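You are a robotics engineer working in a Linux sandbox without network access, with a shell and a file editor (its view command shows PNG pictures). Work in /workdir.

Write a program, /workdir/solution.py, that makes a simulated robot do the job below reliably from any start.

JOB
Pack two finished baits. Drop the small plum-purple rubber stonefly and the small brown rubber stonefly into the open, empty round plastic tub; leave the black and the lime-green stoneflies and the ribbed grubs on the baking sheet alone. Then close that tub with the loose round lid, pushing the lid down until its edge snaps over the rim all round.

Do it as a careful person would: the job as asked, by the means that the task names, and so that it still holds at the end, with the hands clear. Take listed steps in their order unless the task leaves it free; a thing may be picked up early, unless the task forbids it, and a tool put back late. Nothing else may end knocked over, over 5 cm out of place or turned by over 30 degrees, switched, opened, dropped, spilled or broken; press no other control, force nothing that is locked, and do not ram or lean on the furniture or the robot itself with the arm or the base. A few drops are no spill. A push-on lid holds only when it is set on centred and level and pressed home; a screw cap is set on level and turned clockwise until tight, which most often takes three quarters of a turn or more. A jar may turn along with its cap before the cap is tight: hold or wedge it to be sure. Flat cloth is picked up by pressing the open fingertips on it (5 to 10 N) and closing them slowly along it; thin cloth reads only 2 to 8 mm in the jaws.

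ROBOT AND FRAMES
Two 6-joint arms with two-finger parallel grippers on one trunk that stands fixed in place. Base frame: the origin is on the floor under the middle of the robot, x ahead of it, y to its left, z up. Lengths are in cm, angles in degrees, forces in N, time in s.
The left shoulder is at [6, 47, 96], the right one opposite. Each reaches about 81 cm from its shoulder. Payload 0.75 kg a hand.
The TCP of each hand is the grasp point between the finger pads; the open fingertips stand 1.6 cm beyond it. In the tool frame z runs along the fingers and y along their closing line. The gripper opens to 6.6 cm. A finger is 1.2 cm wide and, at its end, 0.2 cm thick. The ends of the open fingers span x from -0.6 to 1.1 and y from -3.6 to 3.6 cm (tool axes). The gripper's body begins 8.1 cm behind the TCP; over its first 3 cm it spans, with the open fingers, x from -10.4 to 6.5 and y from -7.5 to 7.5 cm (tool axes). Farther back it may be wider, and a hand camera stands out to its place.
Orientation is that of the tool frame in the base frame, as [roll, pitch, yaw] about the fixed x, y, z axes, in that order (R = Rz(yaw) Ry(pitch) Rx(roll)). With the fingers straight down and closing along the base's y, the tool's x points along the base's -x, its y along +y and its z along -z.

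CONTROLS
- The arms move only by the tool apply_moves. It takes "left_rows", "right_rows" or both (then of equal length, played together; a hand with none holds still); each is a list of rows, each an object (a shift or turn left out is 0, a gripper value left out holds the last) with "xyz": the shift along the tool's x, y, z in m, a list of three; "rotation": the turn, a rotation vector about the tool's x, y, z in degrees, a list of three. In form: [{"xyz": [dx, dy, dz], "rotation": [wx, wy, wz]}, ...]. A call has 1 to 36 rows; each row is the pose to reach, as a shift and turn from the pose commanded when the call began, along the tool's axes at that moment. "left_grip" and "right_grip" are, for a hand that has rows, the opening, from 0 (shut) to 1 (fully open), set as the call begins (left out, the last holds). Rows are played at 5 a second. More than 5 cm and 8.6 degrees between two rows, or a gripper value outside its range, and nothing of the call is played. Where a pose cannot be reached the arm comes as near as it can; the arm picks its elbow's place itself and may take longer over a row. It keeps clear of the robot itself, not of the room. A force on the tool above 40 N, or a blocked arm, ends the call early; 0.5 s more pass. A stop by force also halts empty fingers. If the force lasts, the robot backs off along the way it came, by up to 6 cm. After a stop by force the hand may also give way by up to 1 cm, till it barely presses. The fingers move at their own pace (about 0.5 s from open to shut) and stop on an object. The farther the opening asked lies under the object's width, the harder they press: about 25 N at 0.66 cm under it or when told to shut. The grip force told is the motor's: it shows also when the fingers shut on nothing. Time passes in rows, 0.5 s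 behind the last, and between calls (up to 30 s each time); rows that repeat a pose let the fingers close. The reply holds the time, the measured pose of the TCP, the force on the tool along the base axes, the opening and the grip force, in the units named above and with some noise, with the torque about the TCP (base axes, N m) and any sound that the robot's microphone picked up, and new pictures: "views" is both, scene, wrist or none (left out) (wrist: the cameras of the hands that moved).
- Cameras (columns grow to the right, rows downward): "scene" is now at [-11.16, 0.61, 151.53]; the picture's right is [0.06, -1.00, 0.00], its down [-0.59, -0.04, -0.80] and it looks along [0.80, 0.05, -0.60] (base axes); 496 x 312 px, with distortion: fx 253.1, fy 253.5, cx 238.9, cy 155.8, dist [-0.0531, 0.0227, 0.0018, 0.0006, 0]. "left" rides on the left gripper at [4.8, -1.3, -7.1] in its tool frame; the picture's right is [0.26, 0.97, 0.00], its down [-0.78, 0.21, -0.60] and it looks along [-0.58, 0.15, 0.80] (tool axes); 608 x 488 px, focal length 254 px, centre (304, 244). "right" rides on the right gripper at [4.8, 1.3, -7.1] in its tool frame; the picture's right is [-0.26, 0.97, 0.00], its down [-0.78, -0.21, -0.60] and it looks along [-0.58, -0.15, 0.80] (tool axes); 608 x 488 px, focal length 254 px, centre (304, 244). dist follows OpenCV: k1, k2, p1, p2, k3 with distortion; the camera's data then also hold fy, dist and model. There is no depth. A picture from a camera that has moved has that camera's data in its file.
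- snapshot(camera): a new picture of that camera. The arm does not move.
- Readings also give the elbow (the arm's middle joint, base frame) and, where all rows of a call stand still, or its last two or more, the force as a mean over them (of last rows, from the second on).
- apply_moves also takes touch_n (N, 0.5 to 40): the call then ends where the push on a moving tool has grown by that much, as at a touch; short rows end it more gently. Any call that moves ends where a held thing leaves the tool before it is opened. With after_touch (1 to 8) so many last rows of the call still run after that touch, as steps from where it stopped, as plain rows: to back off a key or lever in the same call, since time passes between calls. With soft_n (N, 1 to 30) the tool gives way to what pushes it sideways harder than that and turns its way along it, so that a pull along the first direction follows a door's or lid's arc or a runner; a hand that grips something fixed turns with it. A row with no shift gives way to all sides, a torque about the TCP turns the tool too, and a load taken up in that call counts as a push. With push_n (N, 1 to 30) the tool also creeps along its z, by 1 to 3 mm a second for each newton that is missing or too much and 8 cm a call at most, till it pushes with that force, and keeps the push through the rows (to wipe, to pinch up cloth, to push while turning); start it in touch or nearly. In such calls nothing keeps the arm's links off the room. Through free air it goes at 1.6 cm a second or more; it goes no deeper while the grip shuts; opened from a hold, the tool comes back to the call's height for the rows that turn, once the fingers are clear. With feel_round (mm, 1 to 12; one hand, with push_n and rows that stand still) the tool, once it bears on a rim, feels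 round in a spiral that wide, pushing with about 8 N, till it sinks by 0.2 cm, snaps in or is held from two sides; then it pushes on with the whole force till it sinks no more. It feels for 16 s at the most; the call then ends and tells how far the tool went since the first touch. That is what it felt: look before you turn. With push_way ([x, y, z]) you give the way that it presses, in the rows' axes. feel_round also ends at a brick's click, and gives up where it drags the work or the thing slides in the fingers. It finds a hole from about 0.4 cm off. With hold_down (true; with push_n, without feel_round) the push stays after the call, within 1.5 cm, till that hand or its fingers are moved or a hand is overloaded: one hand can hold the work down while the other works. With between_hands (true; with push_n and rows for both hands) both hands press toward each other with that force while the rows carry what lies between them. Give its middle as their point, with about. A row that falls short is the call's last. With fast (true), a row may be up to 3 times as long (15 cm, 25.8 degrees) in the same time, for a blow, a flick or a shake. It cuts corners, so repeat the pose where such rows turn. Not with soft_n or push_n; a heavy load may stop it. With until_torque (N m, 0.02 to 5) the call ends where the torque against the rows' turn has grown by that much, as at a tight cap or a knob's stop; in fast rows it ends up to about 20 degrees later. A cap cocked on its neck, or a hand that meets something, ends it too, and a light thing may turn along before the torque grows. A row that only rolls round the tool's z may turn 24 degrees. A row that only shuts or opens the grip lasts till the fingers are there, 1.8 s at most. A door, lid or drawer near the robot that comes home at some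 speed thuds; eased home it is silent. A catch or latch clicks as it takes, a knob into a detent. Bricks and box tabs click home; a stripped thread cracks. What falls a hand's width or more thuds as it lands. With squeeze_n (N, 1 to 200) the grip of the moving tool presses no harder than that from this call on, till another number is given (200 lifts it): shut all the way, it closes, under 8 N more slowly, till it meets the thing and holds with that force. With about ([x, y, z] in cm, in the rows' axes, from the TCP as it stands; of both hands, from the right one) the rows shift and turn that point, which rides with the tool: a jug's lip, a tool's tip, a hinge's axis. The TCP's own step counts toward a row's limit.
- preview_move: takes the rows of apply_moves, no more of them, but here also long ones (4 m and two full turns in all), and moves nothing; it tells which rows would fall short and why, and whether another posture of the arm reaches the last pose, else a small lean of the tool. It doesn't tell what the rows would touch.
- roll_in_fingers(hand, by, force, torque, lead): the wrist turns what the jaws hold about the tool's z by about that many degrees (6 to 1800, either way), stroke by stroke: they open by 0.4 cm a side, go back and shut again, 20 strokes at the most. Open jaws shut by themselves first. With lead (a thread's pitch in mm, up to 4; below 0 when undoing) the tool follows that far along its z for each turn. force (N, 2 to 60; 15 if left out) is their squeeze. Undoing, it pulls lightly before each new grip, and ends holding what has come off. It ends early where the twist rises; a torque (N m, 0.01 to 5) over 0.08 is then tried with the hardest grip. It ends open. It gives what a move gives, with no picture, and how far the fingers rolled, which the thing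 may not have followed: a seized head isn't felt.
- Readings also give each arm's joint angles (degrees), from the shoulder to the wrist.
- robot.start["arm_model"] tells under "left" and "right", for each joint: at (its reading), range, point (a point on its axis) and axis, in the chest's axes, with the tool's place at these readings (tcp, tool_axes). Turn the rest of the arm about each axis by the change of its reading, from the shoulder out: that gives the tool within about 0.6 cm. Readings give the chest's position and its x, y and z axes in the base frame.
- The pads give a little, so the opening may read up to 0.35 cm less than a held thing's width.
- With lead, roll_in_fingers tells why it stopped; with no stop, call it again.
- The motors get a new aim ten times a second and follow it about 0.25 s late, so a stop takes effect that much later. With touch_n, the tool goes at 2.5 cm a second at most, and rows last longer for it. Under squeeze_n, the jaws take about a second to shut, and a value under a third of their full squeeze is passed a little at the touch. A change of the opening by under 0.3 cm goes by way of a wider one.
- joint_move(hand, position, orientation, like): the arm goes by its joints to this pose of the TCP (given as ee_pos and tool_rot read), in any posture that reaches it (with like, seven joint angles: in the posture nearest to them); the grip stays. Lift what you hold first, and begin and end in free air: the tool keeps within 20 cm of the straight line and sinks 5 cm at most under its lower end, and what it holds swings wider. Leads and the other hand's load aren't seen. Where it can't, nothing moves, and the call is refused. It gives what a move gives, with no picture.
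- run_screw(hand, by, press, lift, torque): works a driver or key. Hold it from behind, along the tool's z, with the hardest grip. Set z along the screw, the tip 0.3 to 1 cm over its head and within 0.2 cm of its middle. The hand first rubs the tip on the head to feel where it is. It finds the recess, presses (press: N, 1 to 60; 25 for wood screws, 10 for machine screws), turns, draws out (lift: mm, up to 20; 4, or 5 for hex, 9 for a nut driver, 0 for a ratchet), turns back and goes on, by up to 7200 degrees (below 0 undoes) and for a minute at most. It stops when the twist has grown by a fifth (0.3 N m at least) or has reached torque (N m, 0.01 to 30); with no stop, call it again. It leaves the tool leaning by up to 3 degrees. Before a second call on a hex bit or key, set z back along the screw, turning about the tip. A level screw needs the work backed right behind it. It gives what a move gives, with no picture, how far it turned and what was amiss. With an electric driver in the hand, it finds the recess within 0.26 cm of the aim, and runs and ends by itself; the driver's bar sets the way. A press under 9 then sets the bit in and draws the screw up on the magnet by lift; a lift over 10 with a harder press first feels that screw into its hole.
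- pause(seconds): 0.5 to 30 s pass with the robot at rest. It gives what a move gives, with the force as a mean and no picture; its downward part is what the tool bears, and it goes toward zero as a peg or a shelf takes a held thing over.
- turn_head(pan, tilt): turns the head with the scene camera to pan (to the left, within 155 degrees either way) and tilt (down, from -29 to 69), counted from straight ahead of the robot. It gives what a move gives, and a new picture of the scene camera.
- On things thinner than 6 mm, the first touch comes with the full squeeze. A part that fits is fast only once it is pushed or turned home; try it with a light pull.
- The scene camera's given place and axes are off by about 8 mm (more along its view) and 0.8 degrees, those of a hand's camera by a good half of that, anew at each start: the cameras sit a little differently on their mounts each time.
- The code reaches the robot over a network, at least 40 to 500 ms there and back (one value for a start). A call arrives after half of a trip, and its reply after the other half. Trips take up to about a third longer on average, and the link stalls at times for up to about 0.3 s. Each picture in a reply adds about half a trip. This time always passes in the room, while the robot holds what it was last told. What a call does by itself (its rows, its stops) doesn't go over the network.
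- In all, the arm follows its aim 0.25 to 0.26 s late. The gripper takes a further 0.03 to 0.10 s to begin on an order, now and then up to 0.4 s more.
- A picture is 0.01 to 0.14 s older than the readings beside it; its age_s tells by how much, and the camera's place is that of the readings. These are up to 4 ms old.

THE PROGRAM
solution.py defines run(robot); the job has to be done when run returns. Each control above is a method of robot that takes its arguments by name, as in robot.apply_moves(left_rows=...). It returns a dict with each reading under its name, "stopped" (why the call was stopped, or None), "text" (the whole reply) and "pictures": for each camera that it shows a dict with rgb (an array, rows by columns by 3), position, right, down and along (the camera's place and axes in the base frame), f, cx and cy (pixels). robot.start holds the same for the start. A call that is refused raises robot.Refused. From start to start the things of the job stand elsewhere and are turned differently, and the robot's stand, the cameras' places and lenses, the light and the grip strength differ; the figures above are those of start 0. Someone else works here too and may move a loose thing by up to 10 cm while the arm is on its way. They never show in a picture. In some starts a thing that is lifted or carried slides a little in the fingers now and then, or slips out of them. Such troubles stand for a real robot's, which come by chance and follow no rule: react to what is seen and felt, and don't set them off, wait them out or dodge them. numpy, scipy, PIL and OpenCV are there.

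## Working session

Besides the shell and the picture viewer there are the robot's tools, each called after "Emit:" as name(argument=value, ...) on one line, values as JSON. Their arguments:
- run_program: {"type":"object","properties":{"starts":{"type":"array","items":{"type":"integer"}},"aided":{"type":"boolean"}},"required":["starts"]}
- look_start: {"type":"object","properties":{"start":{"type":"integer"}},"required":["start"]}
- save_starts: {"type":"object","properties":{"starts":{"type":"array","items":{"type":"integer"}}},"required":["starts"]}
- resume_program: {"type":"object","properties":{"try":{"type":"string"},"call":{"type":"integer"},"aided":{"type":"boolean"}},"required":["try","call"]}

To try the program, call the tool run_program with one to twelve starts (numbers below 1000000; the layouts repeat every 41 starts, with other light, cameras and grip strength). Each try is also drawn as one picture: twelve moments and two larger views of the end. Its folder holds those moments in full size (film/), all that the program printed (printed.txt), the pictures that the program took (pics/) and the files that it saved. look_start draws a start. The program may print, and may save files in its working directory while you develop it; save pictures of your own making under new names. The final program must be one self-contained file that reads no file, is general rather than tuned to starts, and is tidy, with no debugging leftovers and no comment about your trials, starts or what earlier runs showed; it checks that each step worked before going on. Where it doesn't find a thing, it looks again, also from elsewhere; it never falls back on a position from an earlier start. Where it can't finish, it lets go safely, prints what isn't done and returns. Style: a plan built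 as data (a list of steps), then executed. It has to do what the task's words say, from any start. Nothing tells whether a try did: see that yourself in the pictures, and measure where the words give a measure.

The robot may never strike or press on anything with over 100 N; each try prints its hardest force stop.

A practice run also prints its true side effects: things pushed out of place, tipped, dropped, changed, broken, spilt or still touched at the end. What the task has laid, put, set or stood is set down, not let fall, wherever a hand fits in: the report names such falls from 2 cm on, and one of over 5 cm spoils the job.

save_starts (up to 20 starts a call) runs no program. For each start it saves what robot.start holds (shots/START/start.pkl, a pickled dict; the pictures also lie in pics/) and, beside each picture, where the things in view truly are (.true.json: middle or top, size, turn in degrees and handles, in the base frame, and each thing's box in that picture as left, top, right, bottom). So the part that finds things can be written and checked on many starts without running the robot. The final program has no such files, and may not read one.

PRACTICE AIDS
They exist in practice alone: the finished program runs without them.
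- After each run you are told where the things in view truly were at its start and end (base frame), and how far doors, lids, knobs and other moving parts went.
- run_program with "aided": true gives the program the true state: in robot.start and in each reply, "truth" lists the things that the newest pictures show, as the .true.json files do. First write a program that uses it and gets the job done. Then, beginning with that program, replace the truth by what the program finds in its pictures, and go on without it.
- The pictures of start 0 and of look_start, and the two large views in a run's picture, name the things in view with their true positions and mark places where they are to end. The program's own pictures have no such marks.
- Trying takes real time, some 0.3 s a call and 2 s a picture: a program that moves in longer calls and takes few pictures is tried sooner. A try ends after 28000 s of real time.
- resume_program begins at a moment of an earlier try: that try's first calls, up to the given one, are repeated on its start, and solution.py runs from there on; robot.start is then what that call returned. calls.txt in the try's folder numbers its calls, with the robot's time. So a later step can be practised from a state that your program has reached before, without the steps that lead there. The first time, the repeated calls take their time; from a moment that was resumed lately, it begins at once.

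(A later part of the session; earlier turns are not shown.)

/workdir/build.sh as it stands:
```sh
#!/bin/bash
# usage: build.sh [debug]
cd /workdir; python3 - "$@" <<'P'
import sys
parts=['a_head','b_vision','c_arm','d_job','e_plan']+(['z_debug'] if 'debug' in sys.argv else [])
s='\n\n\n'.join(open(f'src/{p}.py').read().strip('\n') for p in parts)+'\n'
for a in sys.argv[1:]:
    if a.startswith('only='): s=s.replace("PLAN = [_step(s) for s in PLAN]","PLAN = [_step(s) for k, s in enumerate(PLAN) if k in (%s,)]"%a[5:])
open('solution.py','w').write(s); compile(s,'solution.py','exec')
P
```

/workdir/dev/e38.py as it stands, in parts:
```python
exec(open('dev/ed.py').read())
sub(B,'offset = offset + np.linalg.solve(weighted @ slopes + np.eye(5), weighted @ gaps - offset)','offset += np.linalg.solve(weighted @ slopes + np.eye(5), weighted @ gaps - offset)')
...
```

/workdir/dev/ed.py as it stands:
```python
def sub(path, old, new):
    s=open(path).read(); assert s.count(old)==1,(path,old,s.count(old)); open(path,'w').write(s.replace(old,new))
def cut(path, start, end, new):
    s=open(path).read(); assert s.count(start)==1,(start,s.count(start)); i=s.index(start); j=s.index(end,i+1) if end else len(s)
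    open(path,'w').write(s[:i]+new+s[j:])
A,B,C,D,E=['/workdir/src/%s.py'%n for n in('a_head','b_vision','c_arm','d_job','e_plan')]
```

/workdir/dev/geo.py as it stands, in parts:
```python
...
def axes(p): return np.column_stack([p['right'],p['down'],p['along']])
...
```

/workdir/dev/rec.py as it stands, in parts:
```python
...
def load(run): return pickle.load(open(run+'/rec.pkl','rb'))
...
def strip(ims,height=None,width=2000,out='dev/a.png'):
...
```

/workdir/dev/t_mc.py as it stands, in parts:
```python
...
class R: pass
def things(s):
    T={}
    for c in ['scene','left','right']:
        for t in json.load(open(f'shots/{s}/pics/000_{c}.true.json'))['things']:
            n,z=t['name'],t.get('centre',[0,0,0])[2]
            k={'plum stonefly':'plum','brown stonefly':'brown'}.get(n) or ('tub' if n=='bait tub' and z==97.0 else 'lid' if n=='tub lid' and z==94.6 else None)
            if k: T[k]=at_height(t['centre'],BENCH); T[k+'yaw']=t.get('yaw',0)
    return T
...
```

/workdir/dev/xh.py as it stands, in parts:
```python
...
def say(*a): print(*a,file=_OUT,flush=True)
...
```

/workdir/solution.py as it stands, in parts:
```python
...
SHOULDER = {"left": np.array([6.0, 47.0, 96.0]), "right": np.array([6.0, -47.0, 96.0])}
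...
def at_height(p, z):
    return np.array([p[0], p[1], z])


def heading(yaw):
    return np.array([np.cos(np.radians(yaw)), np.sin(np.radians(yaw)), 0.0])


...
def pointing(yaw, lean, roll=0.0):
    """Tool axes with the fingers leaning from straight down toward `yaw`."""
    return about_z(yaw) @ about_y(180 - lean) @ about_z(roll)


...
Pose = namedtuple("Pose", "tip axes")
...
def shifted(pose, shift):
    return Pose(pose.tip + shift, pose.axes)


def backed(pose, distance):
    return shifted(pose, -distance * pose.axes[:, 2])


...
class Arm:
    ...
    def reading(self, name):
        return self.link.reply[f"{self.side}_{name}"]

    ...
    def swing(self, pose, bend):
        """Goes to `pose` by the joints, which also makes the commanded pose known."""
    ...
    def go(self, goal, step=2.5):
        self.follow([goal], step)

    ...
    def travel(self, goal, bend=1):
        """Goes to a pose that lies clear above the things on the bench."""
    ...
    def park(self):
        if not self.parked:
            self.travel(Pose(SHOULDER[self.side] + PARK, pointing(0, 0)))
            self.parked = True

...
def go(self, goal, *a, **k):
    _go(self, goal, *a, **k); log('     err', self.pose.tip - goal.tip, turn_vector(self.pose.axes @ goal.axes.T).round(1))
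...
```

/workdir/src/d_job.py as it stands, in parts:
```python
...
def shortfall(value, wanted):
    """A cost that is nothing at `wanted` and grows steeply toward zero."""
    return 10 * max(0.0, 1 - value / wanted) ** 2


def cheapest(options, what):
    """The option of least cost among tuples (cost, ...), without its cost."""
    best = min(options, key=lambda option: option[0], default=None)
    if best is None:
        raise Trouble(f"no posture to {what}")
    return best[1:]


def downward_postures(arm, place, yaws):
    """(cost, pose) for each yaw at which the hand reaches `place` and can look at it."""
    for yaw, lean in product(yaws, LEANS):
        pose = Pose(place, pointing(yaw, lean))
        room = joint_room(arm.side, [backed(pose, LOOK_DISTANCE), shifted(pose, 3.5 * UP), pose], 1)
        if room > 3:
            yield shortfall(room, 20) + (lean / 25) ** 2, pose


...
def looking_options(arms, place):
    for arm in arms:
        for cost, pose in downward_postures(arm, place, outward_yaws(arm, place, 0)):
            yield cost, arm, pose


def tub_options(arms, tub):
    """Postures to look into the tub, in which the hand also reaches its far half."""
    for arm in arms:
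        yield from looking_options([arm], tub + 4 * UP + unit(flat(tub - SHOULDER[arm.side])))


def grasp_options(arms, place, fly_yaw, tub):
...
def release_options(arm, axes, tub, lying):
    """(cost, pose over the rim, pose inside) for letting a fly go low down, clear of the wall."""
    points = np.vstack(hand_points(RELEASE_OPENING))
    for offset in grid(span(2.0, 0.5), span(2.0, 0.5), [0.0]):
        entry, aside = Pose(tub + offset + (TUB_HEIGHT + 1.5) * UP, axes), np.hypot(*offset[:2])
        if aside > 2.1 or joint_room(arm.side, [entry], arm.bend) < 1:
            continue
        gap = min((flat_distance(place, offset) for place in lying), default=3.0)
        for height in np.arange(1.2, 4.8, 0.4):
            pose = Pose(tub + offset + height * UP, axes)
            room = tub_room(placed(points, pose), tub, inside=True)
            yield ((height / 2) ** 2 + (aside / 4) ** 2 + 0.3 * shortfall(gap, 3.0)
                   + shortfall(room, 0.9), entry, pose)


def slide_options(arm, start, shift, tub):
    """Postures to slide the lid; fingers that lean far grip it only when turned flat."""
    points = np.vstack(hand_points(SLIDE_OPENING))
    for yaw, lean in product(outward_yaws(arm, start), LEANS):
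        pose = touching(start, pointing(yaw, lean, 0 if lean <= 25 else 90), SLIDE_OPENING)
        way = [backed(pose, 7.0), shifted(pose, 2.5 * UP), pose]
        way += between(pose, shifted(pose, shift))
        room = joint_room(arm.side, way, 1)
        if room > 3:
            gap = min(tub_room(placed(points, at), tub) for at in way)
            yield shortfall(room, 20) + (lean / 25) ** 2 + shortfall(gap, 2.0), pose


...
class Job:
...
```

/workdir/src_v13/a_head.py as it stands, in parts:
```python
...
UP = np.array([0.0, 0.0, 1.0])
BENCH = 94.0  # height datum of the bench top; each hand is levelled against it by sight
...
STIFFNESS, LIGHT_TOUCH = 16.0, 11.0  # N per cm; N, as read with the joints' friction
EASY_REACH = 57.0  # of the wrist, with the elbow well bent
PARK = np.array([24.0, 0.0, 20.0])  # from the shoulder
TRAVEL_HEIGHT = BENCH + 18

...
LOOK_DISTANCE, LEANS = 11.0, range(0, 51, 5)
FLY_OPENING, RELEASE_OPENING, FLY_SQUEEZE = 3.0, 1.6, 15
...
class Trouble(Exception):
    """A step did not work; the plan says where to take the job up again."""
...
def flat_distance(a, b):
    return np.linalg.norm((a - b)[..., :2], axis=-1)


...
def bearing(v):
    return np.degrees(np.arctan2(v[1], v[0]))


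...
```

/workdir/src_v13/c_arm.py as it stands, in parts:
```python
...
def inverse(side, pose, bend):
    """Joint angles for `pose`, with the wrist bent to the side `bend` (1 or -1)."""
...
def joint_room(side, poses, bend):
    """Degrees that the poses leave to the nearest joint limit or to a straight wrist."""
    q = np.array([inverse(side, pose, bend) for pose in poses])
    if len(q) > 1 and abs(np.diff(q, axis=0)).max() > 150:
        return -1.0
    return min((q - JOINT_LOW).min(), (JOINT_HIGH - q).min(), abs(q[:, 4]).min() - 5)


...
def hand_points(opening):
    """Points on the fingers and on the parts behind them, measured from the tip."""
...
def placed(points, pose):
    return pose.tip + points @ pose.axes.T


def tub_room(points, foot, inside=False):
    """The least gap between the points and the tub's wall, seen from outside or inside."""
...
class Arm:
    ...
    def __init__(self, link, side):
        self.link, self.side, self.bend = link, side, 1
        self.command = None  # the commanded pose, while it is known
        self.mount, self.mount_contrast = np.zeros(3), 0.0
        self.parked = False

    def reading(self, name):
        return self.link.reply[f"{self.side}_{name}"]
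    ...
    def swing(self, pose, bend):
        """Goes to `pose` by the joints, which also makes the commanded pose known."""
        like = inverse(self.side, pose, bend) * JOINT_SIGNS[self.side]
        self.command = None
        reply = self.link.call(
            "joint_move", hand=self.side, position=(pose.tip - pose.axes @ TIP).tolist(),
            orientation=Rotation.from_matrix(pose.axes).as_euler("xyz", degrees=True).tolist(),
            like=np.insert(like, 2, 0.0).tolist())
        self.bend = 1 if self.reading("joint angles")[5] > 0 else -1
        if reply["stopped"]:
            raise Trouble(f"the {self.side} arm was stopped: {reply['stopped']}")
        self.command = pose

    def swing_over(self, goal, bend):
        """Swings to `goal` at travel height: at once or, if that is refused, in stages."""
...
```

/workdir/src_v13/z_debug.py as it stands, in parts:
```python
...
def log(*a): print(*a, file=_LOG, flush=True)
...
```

View /workdir/runs/070_start130/film.png

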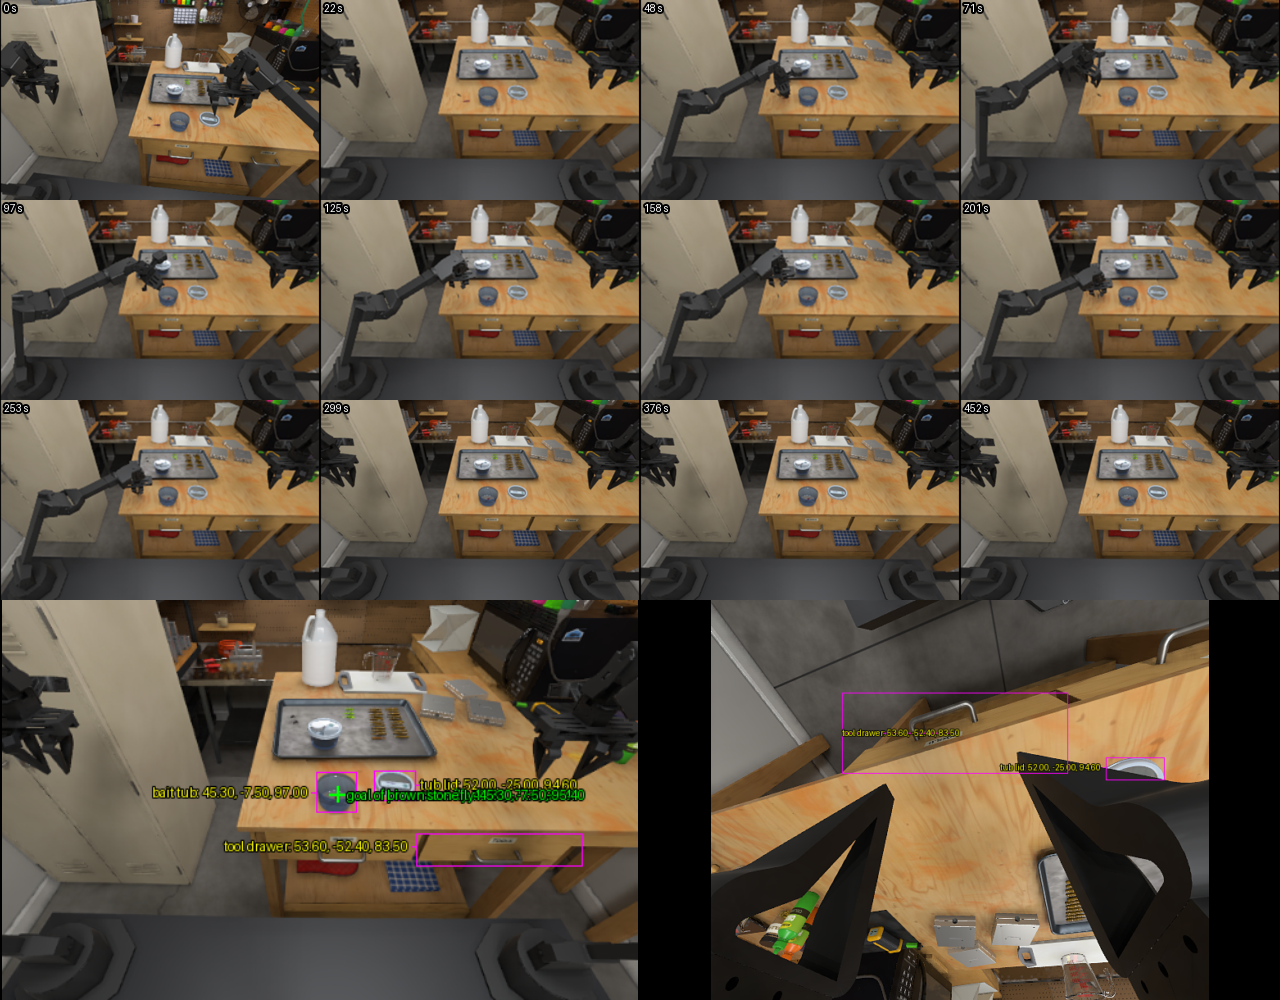

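```bash
cd /workdir; sed -n 50,54p runs/070_start130/calls.txt | cut -c1-400; grep -h "force on the tool passed" runs/0[4-7]*/log.txt | grep '^#' | cut -c1-110 | head -40; echo; python3 - <<'E'
import glob,re,numpy as np,collections
H=collections.Counter(); 
for f in glob.glob('runs/0[5-7]*/log.txt'):
    step=''
    for l in open(f):
        if l.startswith('=='): step=l[3:].strip()
        m=re.match(r'#(\d+) t\d+ ([lr]) (\S+) .* q \[([^\]]*)\]',l)
        if m:
            q=[float(x) for x in m.group(4).split()]
            if q[2]<50: H[(int(q[2]//5*5),step[:22])]+=1
for k in sorted(H): print(k,H[k])
E
```

```text
50 97.4 s snapshot
51 102.7 s apply_moves
52 104.1 s apply_moves
53 105.5 s apply_moves
54 106.5 s joint_move
#46 t108 l r22  tip [ 32.49 -16.24 103.63] op 0.86  q [-81.  42.  70. -70. -54. -33.] stopped in row 22 (left 
#154 t285 l r4  tip [ 50.24   3.01 101.65] op 0.3  q [-45.  42.  35.   0.  79.  -0.] stopped in row 4 (left ha
#43 t90 l r2 {'left_grip': 0.0} tip [34.67 37.89 94.08] op 2.67  q [-17.  -7. 118.   1.  70. -87.] stopped in 
#61 t134 l r2 {'left_grip': 0.0} tip [35.16 37.9  94.11] op 1.5  q [-17.  -7. 118.   0.  69. -86.] stopped in 
#135 t313 l r4  tip [27.19  0.17 93.14] op 2.99  q [-85.  25. 119. -65. -63. -56.] stopped in row 3 (left hand
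#52 t104 l r6  tip [ 45.15  -9.69 102.08] op 0.56  q [-56.  45.  35.   1.  59.  -1.] stopped in row 3 (left ha
#85 t185 l r6  tip [45.11 -9.82 98.79] op 0.69  q [-56.  46.  38.   2.  56.  -2.] stopped in row 6 (left hand)
#121 t272 l r7  tip [45.25 -9.73 98.83] op 0.65  q [-56.  45.  40.   2.  55.  -2.] stopped in row 7 (left hand
#154 t350 l r6  tip [45.57 -9.95 98.9 ] op 0.66  q [-56.  47.  37.   1.  56.  -2.] stopped in row 6 (left hand
#187 t427 l r7  tip [ 45.52  -9.85 100.89] op 0.66  q [-56.  47.  33.   1.  59.  -2.] stopped in row 5 (left h

(15, 'drop the plum stonefly') 1
(15, 'pinch the lid') 1
(20, 'drop the brown stonefl') 2
(20, 'level the lid') 2
(25, '') 2
(25, 'drop the brown stonefl') 10
(25, 'drop the plum stonefly') 3
(25, 'level the lid') 6
(25, 'pick up the plum stone') 5
(25, 'press the lid home') 2
(30, '') 4
(30, 'drop the brown stonefl') 17
(30, 'find the things') 1
(30, 'keep the tub in its pl') 1
(30, 'level the lid') 9
(30, 'pick up the brown ston') 3
(30, 'pick up the plum stone') 6
(30, 'pinch the lid') 1
(30, 'press the lid home') 6
(30, 'slide the lid near the') 4
(35, '') 13
(35, 'drop the brown stonefl') 27
(35, 'drop the plum stonefly') 24
(35, 'find the things') 8
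(35, 'keep the tub in its pl') 6
(35, 'let the lid down') 1
(35, 'level the lid') 11
(35, 'look into the tub') 12
(35, 'pick up the brown ston') 40
(35, 'pick up the plum stone') 46
(35, 'pinch the lid') 2
(35, 'press the lid home') 20
(35, 'slide the lid near the') 54
(35, 'slide the lid over the') 15
(40, '') 11
(40, 'drop the brown stonefl') 45
(40, 'drop the plum stonefly') 43
(40, 'find the things') 2
(40, 'keep the tub in its pl') 3
(40, 'let the lid down') 4
(40, 'level the lid') 15
(40, 'look into the tub') 21
(40, 'pick up the brown ston') 48
(40, 'pick up the plum stone') 45
(40, 'pinch the lid') 6
(40, 'press the lid home') 54
(40, 'slide the lid near the') 46
(40, 'slide the lid over the') 43
(45, '') 22
(45, 'drop the brown stonefl') 37
(45, 'drop the plum stonefly') 65
(45, 'find the things') 2
(45, 'keep the tub in its pl') 5
(45, 'let the lid down') 6
(45, 'level the lid') 18
(45, 'look into the tub') 24
(45, 'pick up the brown ston') 69
(45, 'pick up the plum stone') 56
(45, 'pinch the lid') 1
(45, 'press the lid home') 85
(45, 'slide the lid near the') 83
(45, 'slide the lid over the') 38
```

```bash
cd /workdir; sed -n 305,352p src/d_job.py; cat dev/t_mc.py; ls dev | tr '\n' ' '
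```

```text
        fly = self.find_fly(kind)
        yaw = fly.yaw + GRASP_SKEWS[self.grasps[kind] % len(GRASP_SKEWS)]
        arm, grasp = cheapest(grasp_options(self.arms, fly.place, yaw, self.tub), "grasp the fly")
        above, across = backed(grasp, LOOK_DISTANCE), unit(flat(grasp.axes[:, 1]))
        self.bring(arm, above)
        fly = self.see_fly_again(fly)
        inland = np.clip(1.2 * fly.inland @ across, -0.7, 0.7) * across
        arm.grip(FLY_OPENING)
        for tries_left in (2, 1, 0):
            arm.settle(shifted(touching(fly.place + inland, grasp.axes), 3.0 * UP), 0.4)
            fly = self.see_fly_again(fly)
            grasp = touching(fly.place + inland, grasp.axes)
            arm.settle(shifted(grasp, 1.2 * UP), 0.3)
            arm.press(6, 2.4)
            miss = arm.pose.tip - grasp.tip
            if np.linalg.norm(miss) < 0.4 or not tries_left:
                break
            fly = fly._replace(place=fly.place + miss[2] * UP)  # the bench's height, as felt
            arm.lift_off(2.0)
        arm.ease_off()
        self.grasps[kind] += 1
        self.shut_on(f"the {kind} stonefly", FLY_SQUEEZE)
        self.way_back = [above, shifted(arm.pose, 0.5 * UP)], [above]
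        arm.lift_off(2.0)
        arm.go(above)
        self.check_hold(f"the {kind} stonefly")

    def shut_on(self, what, squeeze=200):
        """Shuts the jaws, and opens them again unless they stop at the width of `what`."""
        arm, opening = self.hand, self.hand.opening
        arm.grip(0.0, squeeze)
        if not HELD[0] < arm.opening < HELD[1]:
            arm.grip(min(opening, JAW))
            raise Trouble(f"the jaws did not shut on {what}")

    def check_hold(self, what):
        if not HELD[0] < self.hand.opening < HELD[1]:
            raise Trouble(f"{what} is not in the fingers")

    def see_tub(self, view):
        tub = find_round(view, TUB, self.tub, 12.0, 1.0, 4.0)
        if tub is None:
            raise Trouble("the tub is no longer where it was")
        self.tub = tub.foot
        return tub

    def stand_over_tub(self, arms):
        """Stands one of the `arms` over the tub, and returns its picture from there."""
import pickle,sys,time,json
exec(''.join(open('src/'+f+'.py').read()+'\n' for f in('a_head','b_vision','c_arm','d_job')))
np.set_printoptions(precision=1,suppress=True,linewidth=200)
from multiprocessing import Pool
class R: pass
def things(s):
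    T={}
    for c in ['scene','left','right']:
        for t in json.load(open(f'shots/{s}/pics/000_{c}.true.json'))['things']:
            n,z=t['name'],t.get('centre',[0,0,0])[2]
            k={'plum stonefly':'plum','brown stonefly':'brown'}.get(n) or ('tub' if n=='bait tub' and z==97.0 else 'lid' if n=='tub lid' and z==94.6 else None)
            if k: T[k]=at_height(t['centre'],BENCH); T[k+'yaw']=t.get('yaw',0)
    return T
def one(s):
    r=R(); r.start=pickle.load(open(f'shots/{s}/start.pkl','rb')); J=Job(r); T=things(s); out=[]
    if 'lid' not in T or 'tub' not in T: return [(s,'skip')]
    inward=heading(T['lidyaw']+90); J.edge=Edge(T['lid']-16*inward,inward); left=np.cross(UP,inward)
    rng=np.random.default_rng(s)
    for what in ('tub',)*5+('plum','brown')*3+('lid',):
        if what not in T: continue
        P=dict(T)
        for _ in range(50):
            p=T[what]+rng.uniform(5,10)*heading(rng.uniform(0,360)); rad={'tub':5.1,'lid':5.7}
            d=J.depth_of(p); rr=rad.get(what,1)
            if d>rr*0.8 and d<30-rr and (p-T['lid'])@left<42.5-rr*0.8 and all(flat_distance(p,T[k])>rr+rad.get(k,1) for k in('tub','lid','plum','brown') if k!=what and k in T): break
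        P[what]=p; J.tub,J.lid=P['tub'],P['lid']; bad=[]
        for k in('plum','brown'):
            if k not in P or what not in('tub',k): continue
            o=min(grasp_options(J.arms,P[k],P[k+'yaw']+90,J.tub),key=lambda o:o[0],default=None)
            if o is None or o[0]>14: bad.append('%s%s %s'%(k,P[k][:2],o and '%.0f'%o[0]))
        if what in('tub','lid'):
            o=min(carry_options(J.arms,list(J.brink_places()),J.tub,inward),key=lambda o:o[0],default=None)
            if o is None or o[0]>8: bad.append('carry %s'%(o and '%.0f'%o[0]))
            if not any(looking_options(J.arms,J.tub+5*UP)): bad.append('press')
        out.append((s,what,J.tub[:2],J.lid[:2],bad))
    return out
with Pool(2) as p: Rr=sum(p.map(one,range(30)),[])
from collections import Counter
print(Counter(r[1] for r in Rr))
for r in Rr:
    if r[1]!='skip' and r[4]: print(*r)
a.png b.png bestfit.py cock.py e30.py e31.py e32.py e33.py e34.py e35.py e36.py e37.py e38.py ed.py edges.py fing.py fing2.py fits.py flyset.pkl fr.pkl fr.py geo.py intub.pkl l2.sh ladder.txt lg.sh lib0.py lidsum.py lint.py m0.png m1.png m2.png mk_flyset.py mont.py nf.py nf_cands.pkl nf_out.pkl ns.py rec.py rf.py sum.py t1.py t2.py t3.py t_brink.py t_edge.py t_fit2.py t_fit3.py t_fly.py t_fr.py t_held.py t_held2.py t_hook.py t_intub.py t_kin.py t_mc.py t_nf.py t_nf2.py t_nf3.py t_nf4.py t_nf5.py t_plan.py t_reach.py t_scene.py t_scenefly.py t_shape.py t_slide.py t_trail.py table.py x1.py x10.py x11.py x12.py x13.py x14.py x15.py x16.py x17.py x18.py x19.py x2.py x20.py x21.py x3.py x4.py x5.py x6.py x7.py x8.py x9.py xh.py 
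```

```bash
cd /workdir; cat dev/xh.py; cat dev/x21.py; cat > dev/t_l7.py <<'E'
exec(open('dev/t_mc.py').read().split('def one')[0])
r=R(); r.start=pickle.load(open('shots/7/start.pkl','rb')); J=Job(r); T=things(7); print(T)
for arm in J.arms:
    o=sorted(grasp_options([arm],T['brown'],T['brownyaw'],T['tub']),key=lambda o:o[0])[:3]
    on=min((c for c,_,_ in tub_options([arm],T['tub']+UP)),default=50)
    print(arm.side,'onward %.1f'%on)
    for c,a,p in o: print('  %.1f'%c,inverse(arm.side,p,1),'lean',np.degrees(np.arccos(-p.axes[2,2])).round(),'yaw',bearing(p.axes[:,2]).round())
    for c,a,p in tub_options([arm],T['tub']): print('  tub %.1f'%c,inverse(arm.side,p,1),'lean',np.degrees(np.arccos(-p.axes[2,2])).round())
E
python3 dev/t_l7.py
```

```text
_OUT=open('out.txt','w')
def say(*a): print(*a,file=_OUT,flush=True)
def TT(job,name='tub lid',z=99.9):
    for t in job.link.reply.get('truth') or []:
        if t['name']==name and not(t['centre'][2]==z and not t.get('tilt')): return np.array(t['centre']),t.get('tilt',0)
    return np.zeros(3),-1
def LT(job): return TT(job)
def BT(job): return TT(job,'bait tub',97.4)
def run(robot):
  try: exp(robot)
  except Exception: say(traceback.format_exc()[-400:])
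  finally: pickle.dump(_REC, open('rec.pkl', 'wb'))
def exp(robot):
    job=Job(robot); job.hand=arm=max(job.arms,key=lambda a:a.pose.axes[2,2])
    for a in job.arms: a.parked=a is not arm
    arm.bend=1 if arm.reading("joint angles")[5]>0 else -1
    arm.swing(arm.pose,arm.bend); arm.look(); L,T=LT(job)[0],BT(job)[0]; job.lid=L-0.6*UP; job.tub=at_height(T,BENCH)
    def note(tag):
        job.hand.look(); l,t=LT(job),BT(job); say(tag,'rel',(l[0]-t[0]).round(1),'tilt',l[1],t[1],'tub moved %.1f'%flat_distance(t[0],T),job.hand.side,job.hand.pose.axes[:,2]); return l[0]-t[0]
    for k in range(3):
        rel=note('before')
        if rel[2]<2.85: break
        job.nudge_lid(-unit(flat(rel)))
    note('end')
{'plum': array([44.5,  4.1, 94. ]), 'plumyaw': -81.0, 'tub': array([45.3, -7.5, 94. ]), 'tubyaw': -44.0, 'brown': array([49.1,  8. , 94. ]), 'brownyaw': 47.0, 'lid': array([ 52., -25.,  94.]), 'lidyaw': -90.0}
left onward 2.8
  6.4 [-32.4  40.1  54.1 -29.   76.8  75.1] lean 30.0 yaw -103.0
  7.0 [-47.8  39.9  51.6  16.7  77.2 -56.9] lean 20.0 yaw 7.0
  7.0 [-34.   41.7  49.6 -23.6  80.1  71.3] lean 25.0 yaw -103.0
  tub 2.6 [-54.2  42.4  46.4   0.   51.2  -0. ] lean 40.0
  tub 3.2 [-54.2  38.3  56.   -0.   40.6   0. ] lean 45.0
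  tub 4.0 [-54.2  35.5  63.6   0.   30.9   0. ] lean 50.0
right onward 0.6
  12.9 [ 48.4  50.2  39.4  14.9  52.8 -23.7] lean 40.0 yaw 67.0
  15.4 [ 47.9  45.9  49.9  20.   42.6 -28.8] lean 45.0 yaw 67.0
  16.0 [ 58.3  49.4  43.3 -28.5  50.4  42.3] lean 45.0 yaw 27.0
  tub 0.4 [45.1 33.5 54.1  0.  77.4 -0. ] lean 15.0
  tub 0.6 [45.1 28.9 62.9 -0.  68.2  0. ] lean 20.0
  tub 1.0 [45.1 25.  70.5  0.  59.4 -0. ] lean 25.0
  tub 1.4 [45.1 21.7 77.4  0.  50.9 -0. ] lean 30.0
  tub 2.0 [45.1 18.9 83.6  0.  42.4 -0. ] lean 35.0
  tub 2.6 [45.1 16.6 89.3  0.  34.1 -0. ] lean 40.0
  tub 3.2 [45.1 14.8 94.5  0.  25.7 -0. ] lean 45.0
  tub 5.5 [45.1 13.4 99.3  0.  17.2 -0. ] lean 50.0
```

```bash
cd /workdir; cat > dev/x22.py <<'E'
def exp(robot):
    from scipy.optimize import brentq
    job=Job(robot); arm=job.arms[0]
    for a in job.arms: a.park()
    for lean in (40,15):
      for q3 in (58,48,43,38,33,28):
        def at(r): return Pose(at_height(SHOULDER['left']+r*heading(-12),102.0),pointing(-12,lean))
        r=brentq(lambda r: inverse('left',at(r),1)[2]-q3,40,80); p=at(r); out=[]
        try:
            arm.travel(backed(p,8)); arm.go(p)
            for name,g in (('down',shifted(p,-3.5*UP)),('up',p),('in',shifted(p,-3*heading(-12))),('out',p)):
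                try: arm.go(g,1.0); out.append('%s %.0f'%(name,np.linalg.norm(arm.reading('force'))))
                except Trouble as t: out.append(name+' STOP'); arm.swing(arm.pose,1)
            arm.go(backed(p,8))
        except Trouble as t: out.append('T '+str(t)[-80:]); arm.swing(arm.pose,1)
        say(lean,q3,'r %.1f'%r,*out)
E
./build.sh debug; cat dev/xh.py dev/x22.py >> solution.py
```

```text
(no output)
```

Emit:
run_program(starts=[130,7], aided=true)

```text
start 130: the program ran to its end; ended at 139 s after 75 calls; force stops 3, the hardest at 40 N; side effects: none; picture: runs/071_start130/film.png
truly, at the start (base frame, cm): plum stonefly middle [44.5, 4.1, 94.3], turned -81.0 degrees; bait tub middle [45.3, -7.5, 97.0], turned -44.0 degrees; brown stonefly middle [49.1, 8.0, 94.3], turned 47.0 degrees; tub lid middle [52.0, -25.0, 94.6], turned -90.0 degrees; hook drawer middle [53.6, -9.6, 83.5], slid to 0.0 (shut 0.0, open 30.0)
truly, at the end (base frame, cm): plum stonefly middle [44.5, 4.1, 94.3], turned -81.0 degrees; bait tub middle [45.3, -7.5, 97.0], turned -44.0 degrees; tub lid middle [52.0, -25.0, 94.6], turned -90.0 degrees; tool drawer middle [53.6, -52.4, 83.5], slid to 0.0 (shut 0.0, open 30.0); jug cap middle [71.9, -3.0, 101.2], turned -90.0 degrees
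truly, parts that move: hook drawer slides from 0 (shut) to 300 (open) mm: 0 at the start, 0 to 0 on the way, 0 at the end; tool drawer slides from 0 (shut) to 300 (open) mm: 0 at the start, 0 to 0 on the way, 0 at the end

start 7: the program ran to its end; ended at 145 s after 74 calls; force stops 2, the hardest at 40 N; side effects: none; picture: runs/071_start7/film.png
truly, at the start (base frame, cm): plum stonefly middle [44.5, 4.1, 94.3], turned -81.0 degrees; bait tub middle [45.3, -7.5, 97.0], turned -44.0 degrees; brown stonefly middle [49.1, 8.0, 94.3], turned 47.0 degrees; tub lid middle [52.0, -25.0, 94.6], turned -90.0 degrees; hook drawer middle [53.6, -9.6, 83.5], slid to 0.0 (shut 0.0, open 30.0)
truly, at the end (base frame, cm): plum stonefly middle [44.5, 4.1, 94.3], turned -81.0 degrees; bait tub middle [45.3, -7.5, 97.0], turned -44.0 degrees; brown stonefly middle [49.1, 8.0, 94.3], turned 47.0 degrees; tub lid middle [52.0, -25.0, 94.6], turned -90.0 degrees; tool drawer middle [53.6, -52.4, 83.5], slid to 0.0 (shut 0.0, open 30.0); jug cap middle [71.9, -3.0, 101.2], turned -90.0 degrees
truly, parts that move: hook drawer slides from 0 (shut) to 300 (open) mm: 0 at the start, 0 to 0 on the way, 0 at the end; tool drawer slides from 0 (shut) to 300 (open) mm: 0 at the start, 0 to 0 on the way, 0 at the end
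```

```bash
cd /workdir; cat runs/071_start130/out.txt; echo; cat runs/071_start7/out.txt
```

```text
40 58 r 64.3 down 10 up 9 in 26 out 28
40 48 r 66.4 down 29 up 32 in 27 out 16
40 43 r 67.2 down 32 up 30 in 27 out 33
40 38 r 67.9 down 31 up 37 in 31 out 36
40 33 r 68.5 down 38 up 2 in 33 out 38 T he readings are from after the stop); the commanded pose is now the measured one
40 28 r 69.0 down STOP up 8 in 35 out 37 T he readings are from after the stop); the commanded pose is now the measured one
15 58 r 53.8 down 27 up 27 in 26 out 24
15 48 r 56.0 down 27 up 17 in 28 out 32
15 43 r 56.9 T the left arm can't reach there
15 38 r 57.6 T the left arm can't reach there
15 33 r 58.2 T the left arm can't reach there
15 28 r 58.7 T the left arm can't reach there

40 58 r 64.3 down 9 up 10 in 26 out 5
40 48 r 66.4 down 31 up 32 in 28 out 32
40 43 r 67.2 down 36 up 33 in 31 out 35
40 38 r 67.9 down 37 up 9 in 29 out 37
40 33 r 68.5 down 37 up 36 in 34 out 37 T he readings are from after the stop); the commanded pose is now the measured one
40 28 r 69.0 down STOP up 35 in 35 out 35
15 58 r 53.8 down 25 up 28 in 25 out 27
15 48 r 56.0 down 30 up 31 in 28 out 32
15 43 r 56.9 T the left arm can't reach there
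15 38 r 57.6 T the left arm can't reach there
15 33 r 58.2 T the left arm can't reach there
15 28 r 58.7 T the left arm can't reach there
```

```bash
cd /workdir; cp -r src src_v14; cat > dev/e39.py <<'E'
exec(open('dev/ed.py').read())
sub(A,'''EASY_REACH = 57.0  # of the wrist, with the elbow well bent
''','''EASY_REACH = 57.0  # of the wrist, with the elbow well bent
STRAIGHT_ELBOW, BENT_ELBOW = 28, 55  # at the first, friction alone reads as the force limit
''')
sub(D,'''def cheapest(options, what):''','''def stretch(arm, poses):
    """A cost for a nearly straight elbow, which grows each time that the arm is stopped."""
    elbow = min(inverse(arm.side, pose, 1)[2] for pose in poses)
    return shortfall(elbow - STRAIGHT_ELBOW, BENT_ELBOW + 5 * arm.stops - STRAIGHT_ELBOW)


def cheapest(options, what):''')
sub(D,'''        room = joint_room(arm.side, [backed(pose, LOOK_DISTANCE), shifted(pose, 3.5 * UP), pose], 1)
        if room > 3:
            yield shortfall(room, 20) + (lean / 25) ** 2, pose
''','''        way = [backed(pose, LOOK_DISTANCE), shifted(pose, 3.5 * UP), pose]
        room = joint_room(arm.side, way, 1)
        if room > 3:
            yield shortfall(room, 20) + stretch(arm, way) + (lean / 25) ** 2, pose
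''')
sub(D,'''        gap = min((flat_distance(place, offset) for place in lying), default=3.0)
''','''        gap = min((flat_distance(place, offset) for place in lying), default=3.0)
        cost = (aside / 4) ** 2 + 0.3 * shortfall(gap, 3.0) + stretch(arm, [entry])
''')
sub(D,'''            yield ((height / 2) ** 2 + (aside / 4) ** 2 + 0.3 * shortfall(gap, 3.0)
                   + shortfall(room, 0.9), entry, pose)
''','''            yield cost + (height / 2) ** 2 + shortfall(room, 0.9), entry, pose
''')
sub(D,'''            yield shortfall(room, 20) + (lean / 25) ** 2 + shortfall(gap, 2.0), pose
''','''            yield (shortfall(room, 20) + stretch(arm, way) + (lean / 25) ** 2
                   + shortfall(gap, 2.0), pose)
''')
sub(C,'''        self.parked = False

    def reading''','''        self.parked, self.stops = False, 0

    def reading''')
sub(C,'''            if reply["stopped"]:
                raise Trouble(f"the {self.side} arm was stopped: {reply['stopped']}")

    def commands_along''','''            if reply["stopped"]:
                self.stops += 1
                raise Trouble(f"the {self.side} arm was stopped: {reply['stopped']}")

    def commands_along''')
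E
python3 dev/e39.py
cat > dev/t_el.py <<'E'
import sys
SRC=sys.argv[1]; STOPS=int(sys.argv[2])
exec(open('dev/t_mc.py').read().split('def one')[0].replace("'src/'","SRC+'/'"))
lean=lambda p:np.degrees(np.arccos(-p.axes[2,2]))
def el(a,ps): return min(inverse(a.side,p,1)[2] for p in ps)
def one(s):
    r=R(); r.start=pickle.load(open(f'shots/{s}/start.pkl','rb')); J=Job(r); T=things(s); out='%2d'%s
    for a in J.arms: a.stops=STOPS
    if 'lid' not in T or 'tub' not in T: return out
    lying=[]
    for k in('plum','brown'):
        if k not in T: continue
        a,p=cheapest(grasp_options(J.arms,T[k],T[k+'yaw'],T['tub']),'')
        _,q=cheapest(tub_options([a],T['tub']),''); e,rel=cheapest(release_options(a,q.axes,T['tub'],lying),''); lying=[rel.tip-T['tub']]
        room=tub_room(placed(np.vstack(hand_points(RELEASE_OPENING)),rel),T['tub'],True)
        out+=' | %s g%2.0f/%3.0f t%2.0f/%3.0f h%.1f r%.1f'%(a.side[0],lean(p),el(a,[p,shifted(p,3.5*UP),backed(p,11)]),lean(q),el(a,[e,backed(q,10)]),rel.tip[2]-BENCH,room)
    a,p=cheapest(looking_options(J.arms,T['tub']+5.1*UP),''); out+=' | press %2.0f/%3.0f'%(lean(p),el(a,[p,shifted(p,3.5*UP),backed(p,11)]))
    a,p=cheapest(looking_options(J.arms,T['lid']),''); inward=heading(T['lidyaw']+90); p,=cheapest(slide_options(a,T['lid']-inward+1.2*UP,-9.5*inward,T['tub']),''); out+=' slide %2.0f/%3.0f'%(lean(p),el(a,[p,shifted(p,2.5*UP),backed(p,7)]))
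    return out
with Pool(2) as p: print('\n'.join(p.map(one,range(30))))
E
python3 dev/t_el.py src_v14 0 > /tmp/a.txt; python3 dev/t_el.py src 0 > /tmp/b.txt; paste -d'\n' /tmp/a.txt /tmp/b.txt | uniq
```

```text
 0
 1 | l g 5/ 38 t 5/ 70 h1.2 r1.0 | l g 0/ 54 t 5/ 70 h1.2 r0.9 | press  5/ 68 slide 10/ 46
 1 | l g10/ 54 t 5/ 70 h1.2 r1.0 | l g 0/ 54 t 5/ 70 h1.2 r0.9 | press  5/ 68 slide 15/ 57
 2 | l g 5/ 46 t15/ 47 h1.2 r1.0 | l g 0/ 78 t15/ 47 h2.0 r0.9 | press 15/ 46 slide 10/ 47
 2 | l g10/ 55 t20/ 60 h1.6 r0.9 | l g 0/ 78 t20/ 61 h2.4 r0.8 | press 20/ 60 slide 15/ 58
 3 | l g 0/ 56 t10/ 47 h1.2 r1.1 | l g 0/ 94 t10/ 47 h1.2 r0.9 | press 10/ 46 slide 10/ 46
 3 | l g 0/ 56 t15/ 61 h1.2 r0.9 | l g 0/ 94 t15/ 61 h2.0 r0.9 | press 15/ 59 slide 15/ 57
 4 | l g 0/ 99 t 5/ 67 h1.2 r1.0 | press  5/ 65 slide 10/ 46
 4 | l g 0/ 99 t 5/ 67 h1.2 r1.0 | press  5/ 65 slide 15/ 57
 5 | l g 0/ 74 t10/ 40 h1.2 r1.0 | l g 0/ 65 t10/ 40 h1.2 r1.0 | press 10/ 38 slide  0/ 43
 5 | l g 0/ 74 t15/ 56 h1.2 r0.8 | l g 0/ 65 t15/ 56 h2.0 r0.9 | press 15/ 54 slide  5/ 55
 6 | l g 0/ 63 t15/ 50 h1.2 r1.0 | l g 0/ 94 t15/ 50 h2.0 r0.9 | press 15/ 49 slide 10/ 46
 6 | l g 0/ 63 t20/ 63 h1.6 r0.9 | l g 0/ 94 t20/ 63 h2.4 r0.8 | press 20/ 62 slide 15/ 57
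 7 | l g15/ 37 t40/ 42 h4.4 r0.9 | l g30/ 41 t40/ 33 h4.4 r0.8 | press 15/ 38 slide  0/ 47
 7 | l g20/ 52 t45/ 45 h4.4 r-3.5 | l g30/ 57 t45/ 45 h4.4 r-3.5 | press 20/ 55 slide  5/ 57
 8 | l g15/ 42 t35/ 48 h3.6 r0.9 | l g 0/ 47 t35/ 42 h3.6 r1.2 | press 30/ 35 slide 10/ 43
 8 | l g25/ 56 t40/ 61 h4.4 r0.9 | l g 5/ 53 t40/ 53 h4.4 r1.0 | press 35/ 49 slide 15/ 58
 9 | l g35/ 31 t10/ 54 h1.2 r1.1 | l g 0/ 83 t10/ 54 h1.2 r0.9 | press 10/ 53 slide 10/ 47
 9 | l g40/ 37 t10/ 54 h1.2 r1.1 | l g 0/ 83 t10/ 54 h1.2 r0.9 | press 10/ 53 slide 15/ 58
10 | r g25/ 45 t15/ 40 h1.2 r0.9 | r g30/ 36 t15/ 40 h2.0 r0.9 | press 15/ 39 slide  0/ 73
10 | r g30/ 55 t20/ 55 h1.6 r0.9 | r g35/ 48 t20/ 56 h2.4 r0.8 | press 20/ 55 slide  0/ 73
11 | l g 0/ 54 t 5/ 50 h1.2 r1.0 | l g 0/ 94 t 5/ 50 h1.2 r0.9 | press  5/ 48 slide 10/ 46
11 | l g 0/ 54 t10/ 62 h1.2 r1.0 | l g 0/ 94 t10/ 62 h1.2 r0.9 | press 10/ 60 slide 15/ 57
12 | l g35/112 t10/ 53 h1.2 r1.1 | l g 0/ 81 t10/ 53 h1.2 r0.9 | press 10/ 51 slide 10/ 46
12 | l g35/112 t15/ 64 h1.2 r0.9 | l g 0/ 81 t15/ 64 h2.0 r0.9 | press 15/ 63 slide 15/ 57
13 | l g 0/ 66 t30/ 46 h2.8 r0.8 | l g 5/ 46 t30/ 40 h2.8 r0.9 | press 10/ 59 slide  0/ 80
13 | l g 0/ 66 t35/ 56 h3.6 r1.1 | l g10/ 58 t35/ 53 h3.6 r0.8 | press 10/ 59 slide  0/ 80
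14 | l g 0/ 86 t 5/ 58 h1.2 r1.0 | l g 0/ 96 t 5/ 58 h1.2 r0.9 | press  5/ 56 slide 10/ 46
14 | l g 0/ 86 t 5/ 58 h1.2 r1.0 | l g 0/ 96 t 5/ 58 h1.2 r0.9 | press  5/ 56 slide 15/ 57
15 | l g 0/ 83 t15/ 49 h1.2 r0.9 | l g 0/ 77 t15/ 49 h2.0 r0.9 | press 15/ 48 slide 10/ 47
15 | l g 0/ 83 t20/ 61 h1.6 r0.9 | l g 0/ 77 t20/ 62 h2.4 r0.8 | press 20/ 61 slide 15/ 58
16
17 | l g 5/ 55 t15/ 50 h1.2 r0.9 | l g 0/ 93 t15/ 50 h2.0 r0.9 | press 15/ 49 slide  0/ 43
17 | l g 5/ 55 t20/ 63 h1.6 r0.9 | l g 0/ 93 t20/ 63 h2.4 r0.8 | press 20/ 62 slide  5/ 55
18 | l g20/ 35 t20/ 33 h1.2 r0.8 | press 15/ 43 slide  0/ 56
18 | l g35/ 92 t25/ 51 h2.4 r0.8 | press 20/ 58 slide  0/ 56
19 | l g 0/ 85 t10/ 53 h1.2 r1.1 | l g 0/ 75 t10/ 53 h1.2 r0.8 | press 10/ 51 slide 10/ 46
19 | l g 0/ 85 t15/ 64 h1.2 r1.0 | l g 0/ 75 t15/ 64 h2.0 r0.9 | press 15/ 63 slide 15/ 57
20 | l g 0/ 66 t 5/ 62 h1.2 r1.0 | l g 0/ 78 t 5/ 62 h1.2 r0.8 | press  5/ 60 slide 10/ 46
20 | l g 0/ 66 t 5/ 62 h1.2 r1.0 | l g 0/ 78 t 5/ 62 h1.2 r0.8 | press  5/ 60 slide 15/ 57
21 | l g 0/ 57 t25/ 42 h2.0 r0.9 | press 10/ 40 slide  0/ 80
21 | l g 0/ 57 t30/ 56 h2.8 r0.8 | press 15/ 55 slide  0/ 80
22 | l g 5/ 37 t 5/ 68 h1.2 r1.0 | l g 0/100 t 5/ 68 h1.2 r0.9 | press  5/ 66 slide 15/ 35
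22 | l g10/ 52 t 5/ 68 h1.2 r1.0 | l g 0/100 t 5/ 68 h1.2 r0.9 | press  5/ 66 slide 20/ 49
23 | r g20/ 37 t10/ 45 h1.2 r1.1 | l g 0/ 62 t35/ 23 h3.6 r1.0 | press 10/ 44 slide  0/ 80
23 | l g 5/ 53 t45/ 54 h4.4 r-3.5 | l g 0/ 62 t45/ 54 h4.4 r-3.5 | press 15/ 58 slide  0/ 80
24 | r g10/ 40 t15/ 40 h1.2 r1.0 | l g10/ 45 t40/ 37 h4.4 r0.9 | press 15/ 38 slide  0/ 80
24 | r g20/ 53 t20/ 54 h1.6 r0.9 | l g15/ 54 t45/ 46 h4.4 r-3.5 | press 20/ 55 slide  0/ 80
25 | l g 0/ 89 t 5/ 56 h1.2 r1.0 | l g 0/102 t 5/ 56 h1.2 r0.9 | press  5/ 54 slide 10/ 46
25 | l g 0/ 89 t 5/ 56 h1.2 r1.0 | l g 0/102 t 5/ 56 h1.2 r0.9 | press  5/ 54 slide 15/ 57
26 | l g20/ 51 t25/ 43 h2.0 r0.9 | l g 5/ 47 t25/ 53 h3.2 r1.0 | press 20/ 50 slide  0/ 56
26 | l g20/ 51 t30/ 54 h2.8 r1.1 | l g10/ 59 t30/ 62 h3.6 r1.0 | press 20/ 50 slide  0/ 56
27 | l g 0/ 72 t10/ 51 h1.2 r1.0 | press 10/ 49 slide 10/ 47
27 | l g 0/ 72 t15/ 63 h1.2 r0.8 | press 15/ 62 slide 15/ 58
28 | l g10/ 50 t25/ 34 h2.0 r0.9 | r g20/ 38 t10/ 49 h1.2 r1.1 | press 10/ 47 slide  0/ 80
28 | l g15/ 62 t30/ 52 h2.8 r0.8 | r g30/ 56 t15/ 62 h1.2 r1.0 | press 15/ 61 slide  0/ 80
29 | l g30/ 86 t20/ 50 h1.6 r0.9 | l g 0/ 65 t20/ 51 h2.4 r0.8 | press 20/ 51 slide 10/ 47
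29 | l g30/ 86 t20/ 50 h1.6 r0.9 | l g 0/ 65 t20/ 51 h2.4 r0.8 | press 20/ 51 slide 15/ 58
```

```bash
cd /workdir; cat > dev/e40.py <<'E'
exec(open('dev/ed.py').read())
sub(D,'''    points = np.vstack(hand_points(RELEASE_OPENING))
''','''    fingers, body = hand_points(RELEASE_OPENING)
''')
sub(D,'''            room = tub_room(placed(points, pose), tub, inside=True)
''','''            room = min(tub_room(placed(fingers, pose), tub, inside=True),
                       tub_room(placed(body, pose), tub) - 0.5)
''')
E
python3 dev/e40.py
sed -i 's/room=tub_room(placed(np.vstack(hand_points(RELEASE_OPENING)),rel),T\[.tub.\],True)/F,Bd=hand_points(RELEASE_OPENING); room=tub_room(placed(F,rel),T["tub"],True); rb=tub_room(placed(Bd,rel),T["tub"]); zb=placed(Bd,rel)[:,2].min()-BENCH/; s/h%.1f r%.1f.%/h%.1f r%.1f b%.1f z%.1f'"'"'%/; s/rel.tip\[2\]-BENCH,room)/rel.tip[2]-BENCH,room,rb,zb)/' dev/t_el.py
python3 dev/t_el.py src 0 | grep -E 't(35|40|45|50)'; echo; python3 dev/t_el.py src 2 | grep -E 't(35|40|45|50)'
```

```text
 7 | l g20/ 52 t45/ 48 h4.0 r0.7 b3.3 z4.9 | l g30/ 57 t45/ 53 h4.4 r0.7 b4.2 z5.3 | press 20/ 55 slide  5/ 57
 8 | l g25/ 56 t40/ 55 h3.6 r0.8 b3.0 z5.4 | l g 5/ 53 t40/ 61 h4.0 r0.6 b4.4 z5.8 | press 35/ 49 slide 15/ 58
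13 | l g 0/ 66 t35/ 53 h3.2 r0.9 b2.4 z5.8 | l g10/ 58 t35/ 61 h4.0 r0.9 b4.2 z6.6 | press 10/ 59 slide  0/ 80
23 | l g 5/ 53 t45/ 54 h4.0 r0.8 b2.8 z4.9 | l g 0/ 62 t45/ 60 h4.4 r0.7 b4.1 z5.3 | press 15/ 58 slide  0/ 80
24 | r g20/ 53 t20/ 54 h1.6 r0.9 b1.9 z6.5 | l g15/ 54 t45/ 48 h4.0 r0.7 b3.3 z4.9 | press 20/ 55 slide  0/ 80

 7 | l g25/ 62 t50/ 55 h4.4 r0.7 b3.0 z4.5 | l g30/ 57 t50/ 63 h4.4 r0.4 b4.8 z4.5 | press 25/ 66 slide 10/ 66
 8 | l g25/ 65 t40/ 55 h3.6 r0.8 b3.0 z5.4 | l g10/ 61 t40/ 61 h4.0 r0.6 b4.4 z5.8 | press 40/ 58 slide 15/ 59
13 | l g 0/ 66 t35/ 56 h3.2 r0.8 b3.1 z5.8 | l g15/ 68 t35/ 61 h4.0 r0.9 b4.2 z6.6 | press 15/ 70 slide  0/ 80
23 | l g10/ 63 t45/ 54 h4.0 r0.8 b2.8 z4.9 | l g 5/ 71 t45/ 60 h4.4 r0.7 b4.1 z5.3 | press 20/ 69 slide  0/ 80
24 | r g25/ 56 t25/ 63 h2.0 r0.9 b2.2 z6.2 | l g20/ 59 t50/ 55 h4.4 r0.7 b3.0 z4.5 | press 25/ 66 slide  0/ 80
28 | l g15/ 62 t35/ 61 h3.2 r0.7 b3.1 z5.8 | r g30/ 56 t15/ 62 h1.2 r1.0 b1.3 z6.8 | press 15/ 61 slide  0/ 80
```

```bash
cd /workdir; ./build.sh debug
```

```text
(no output)
```

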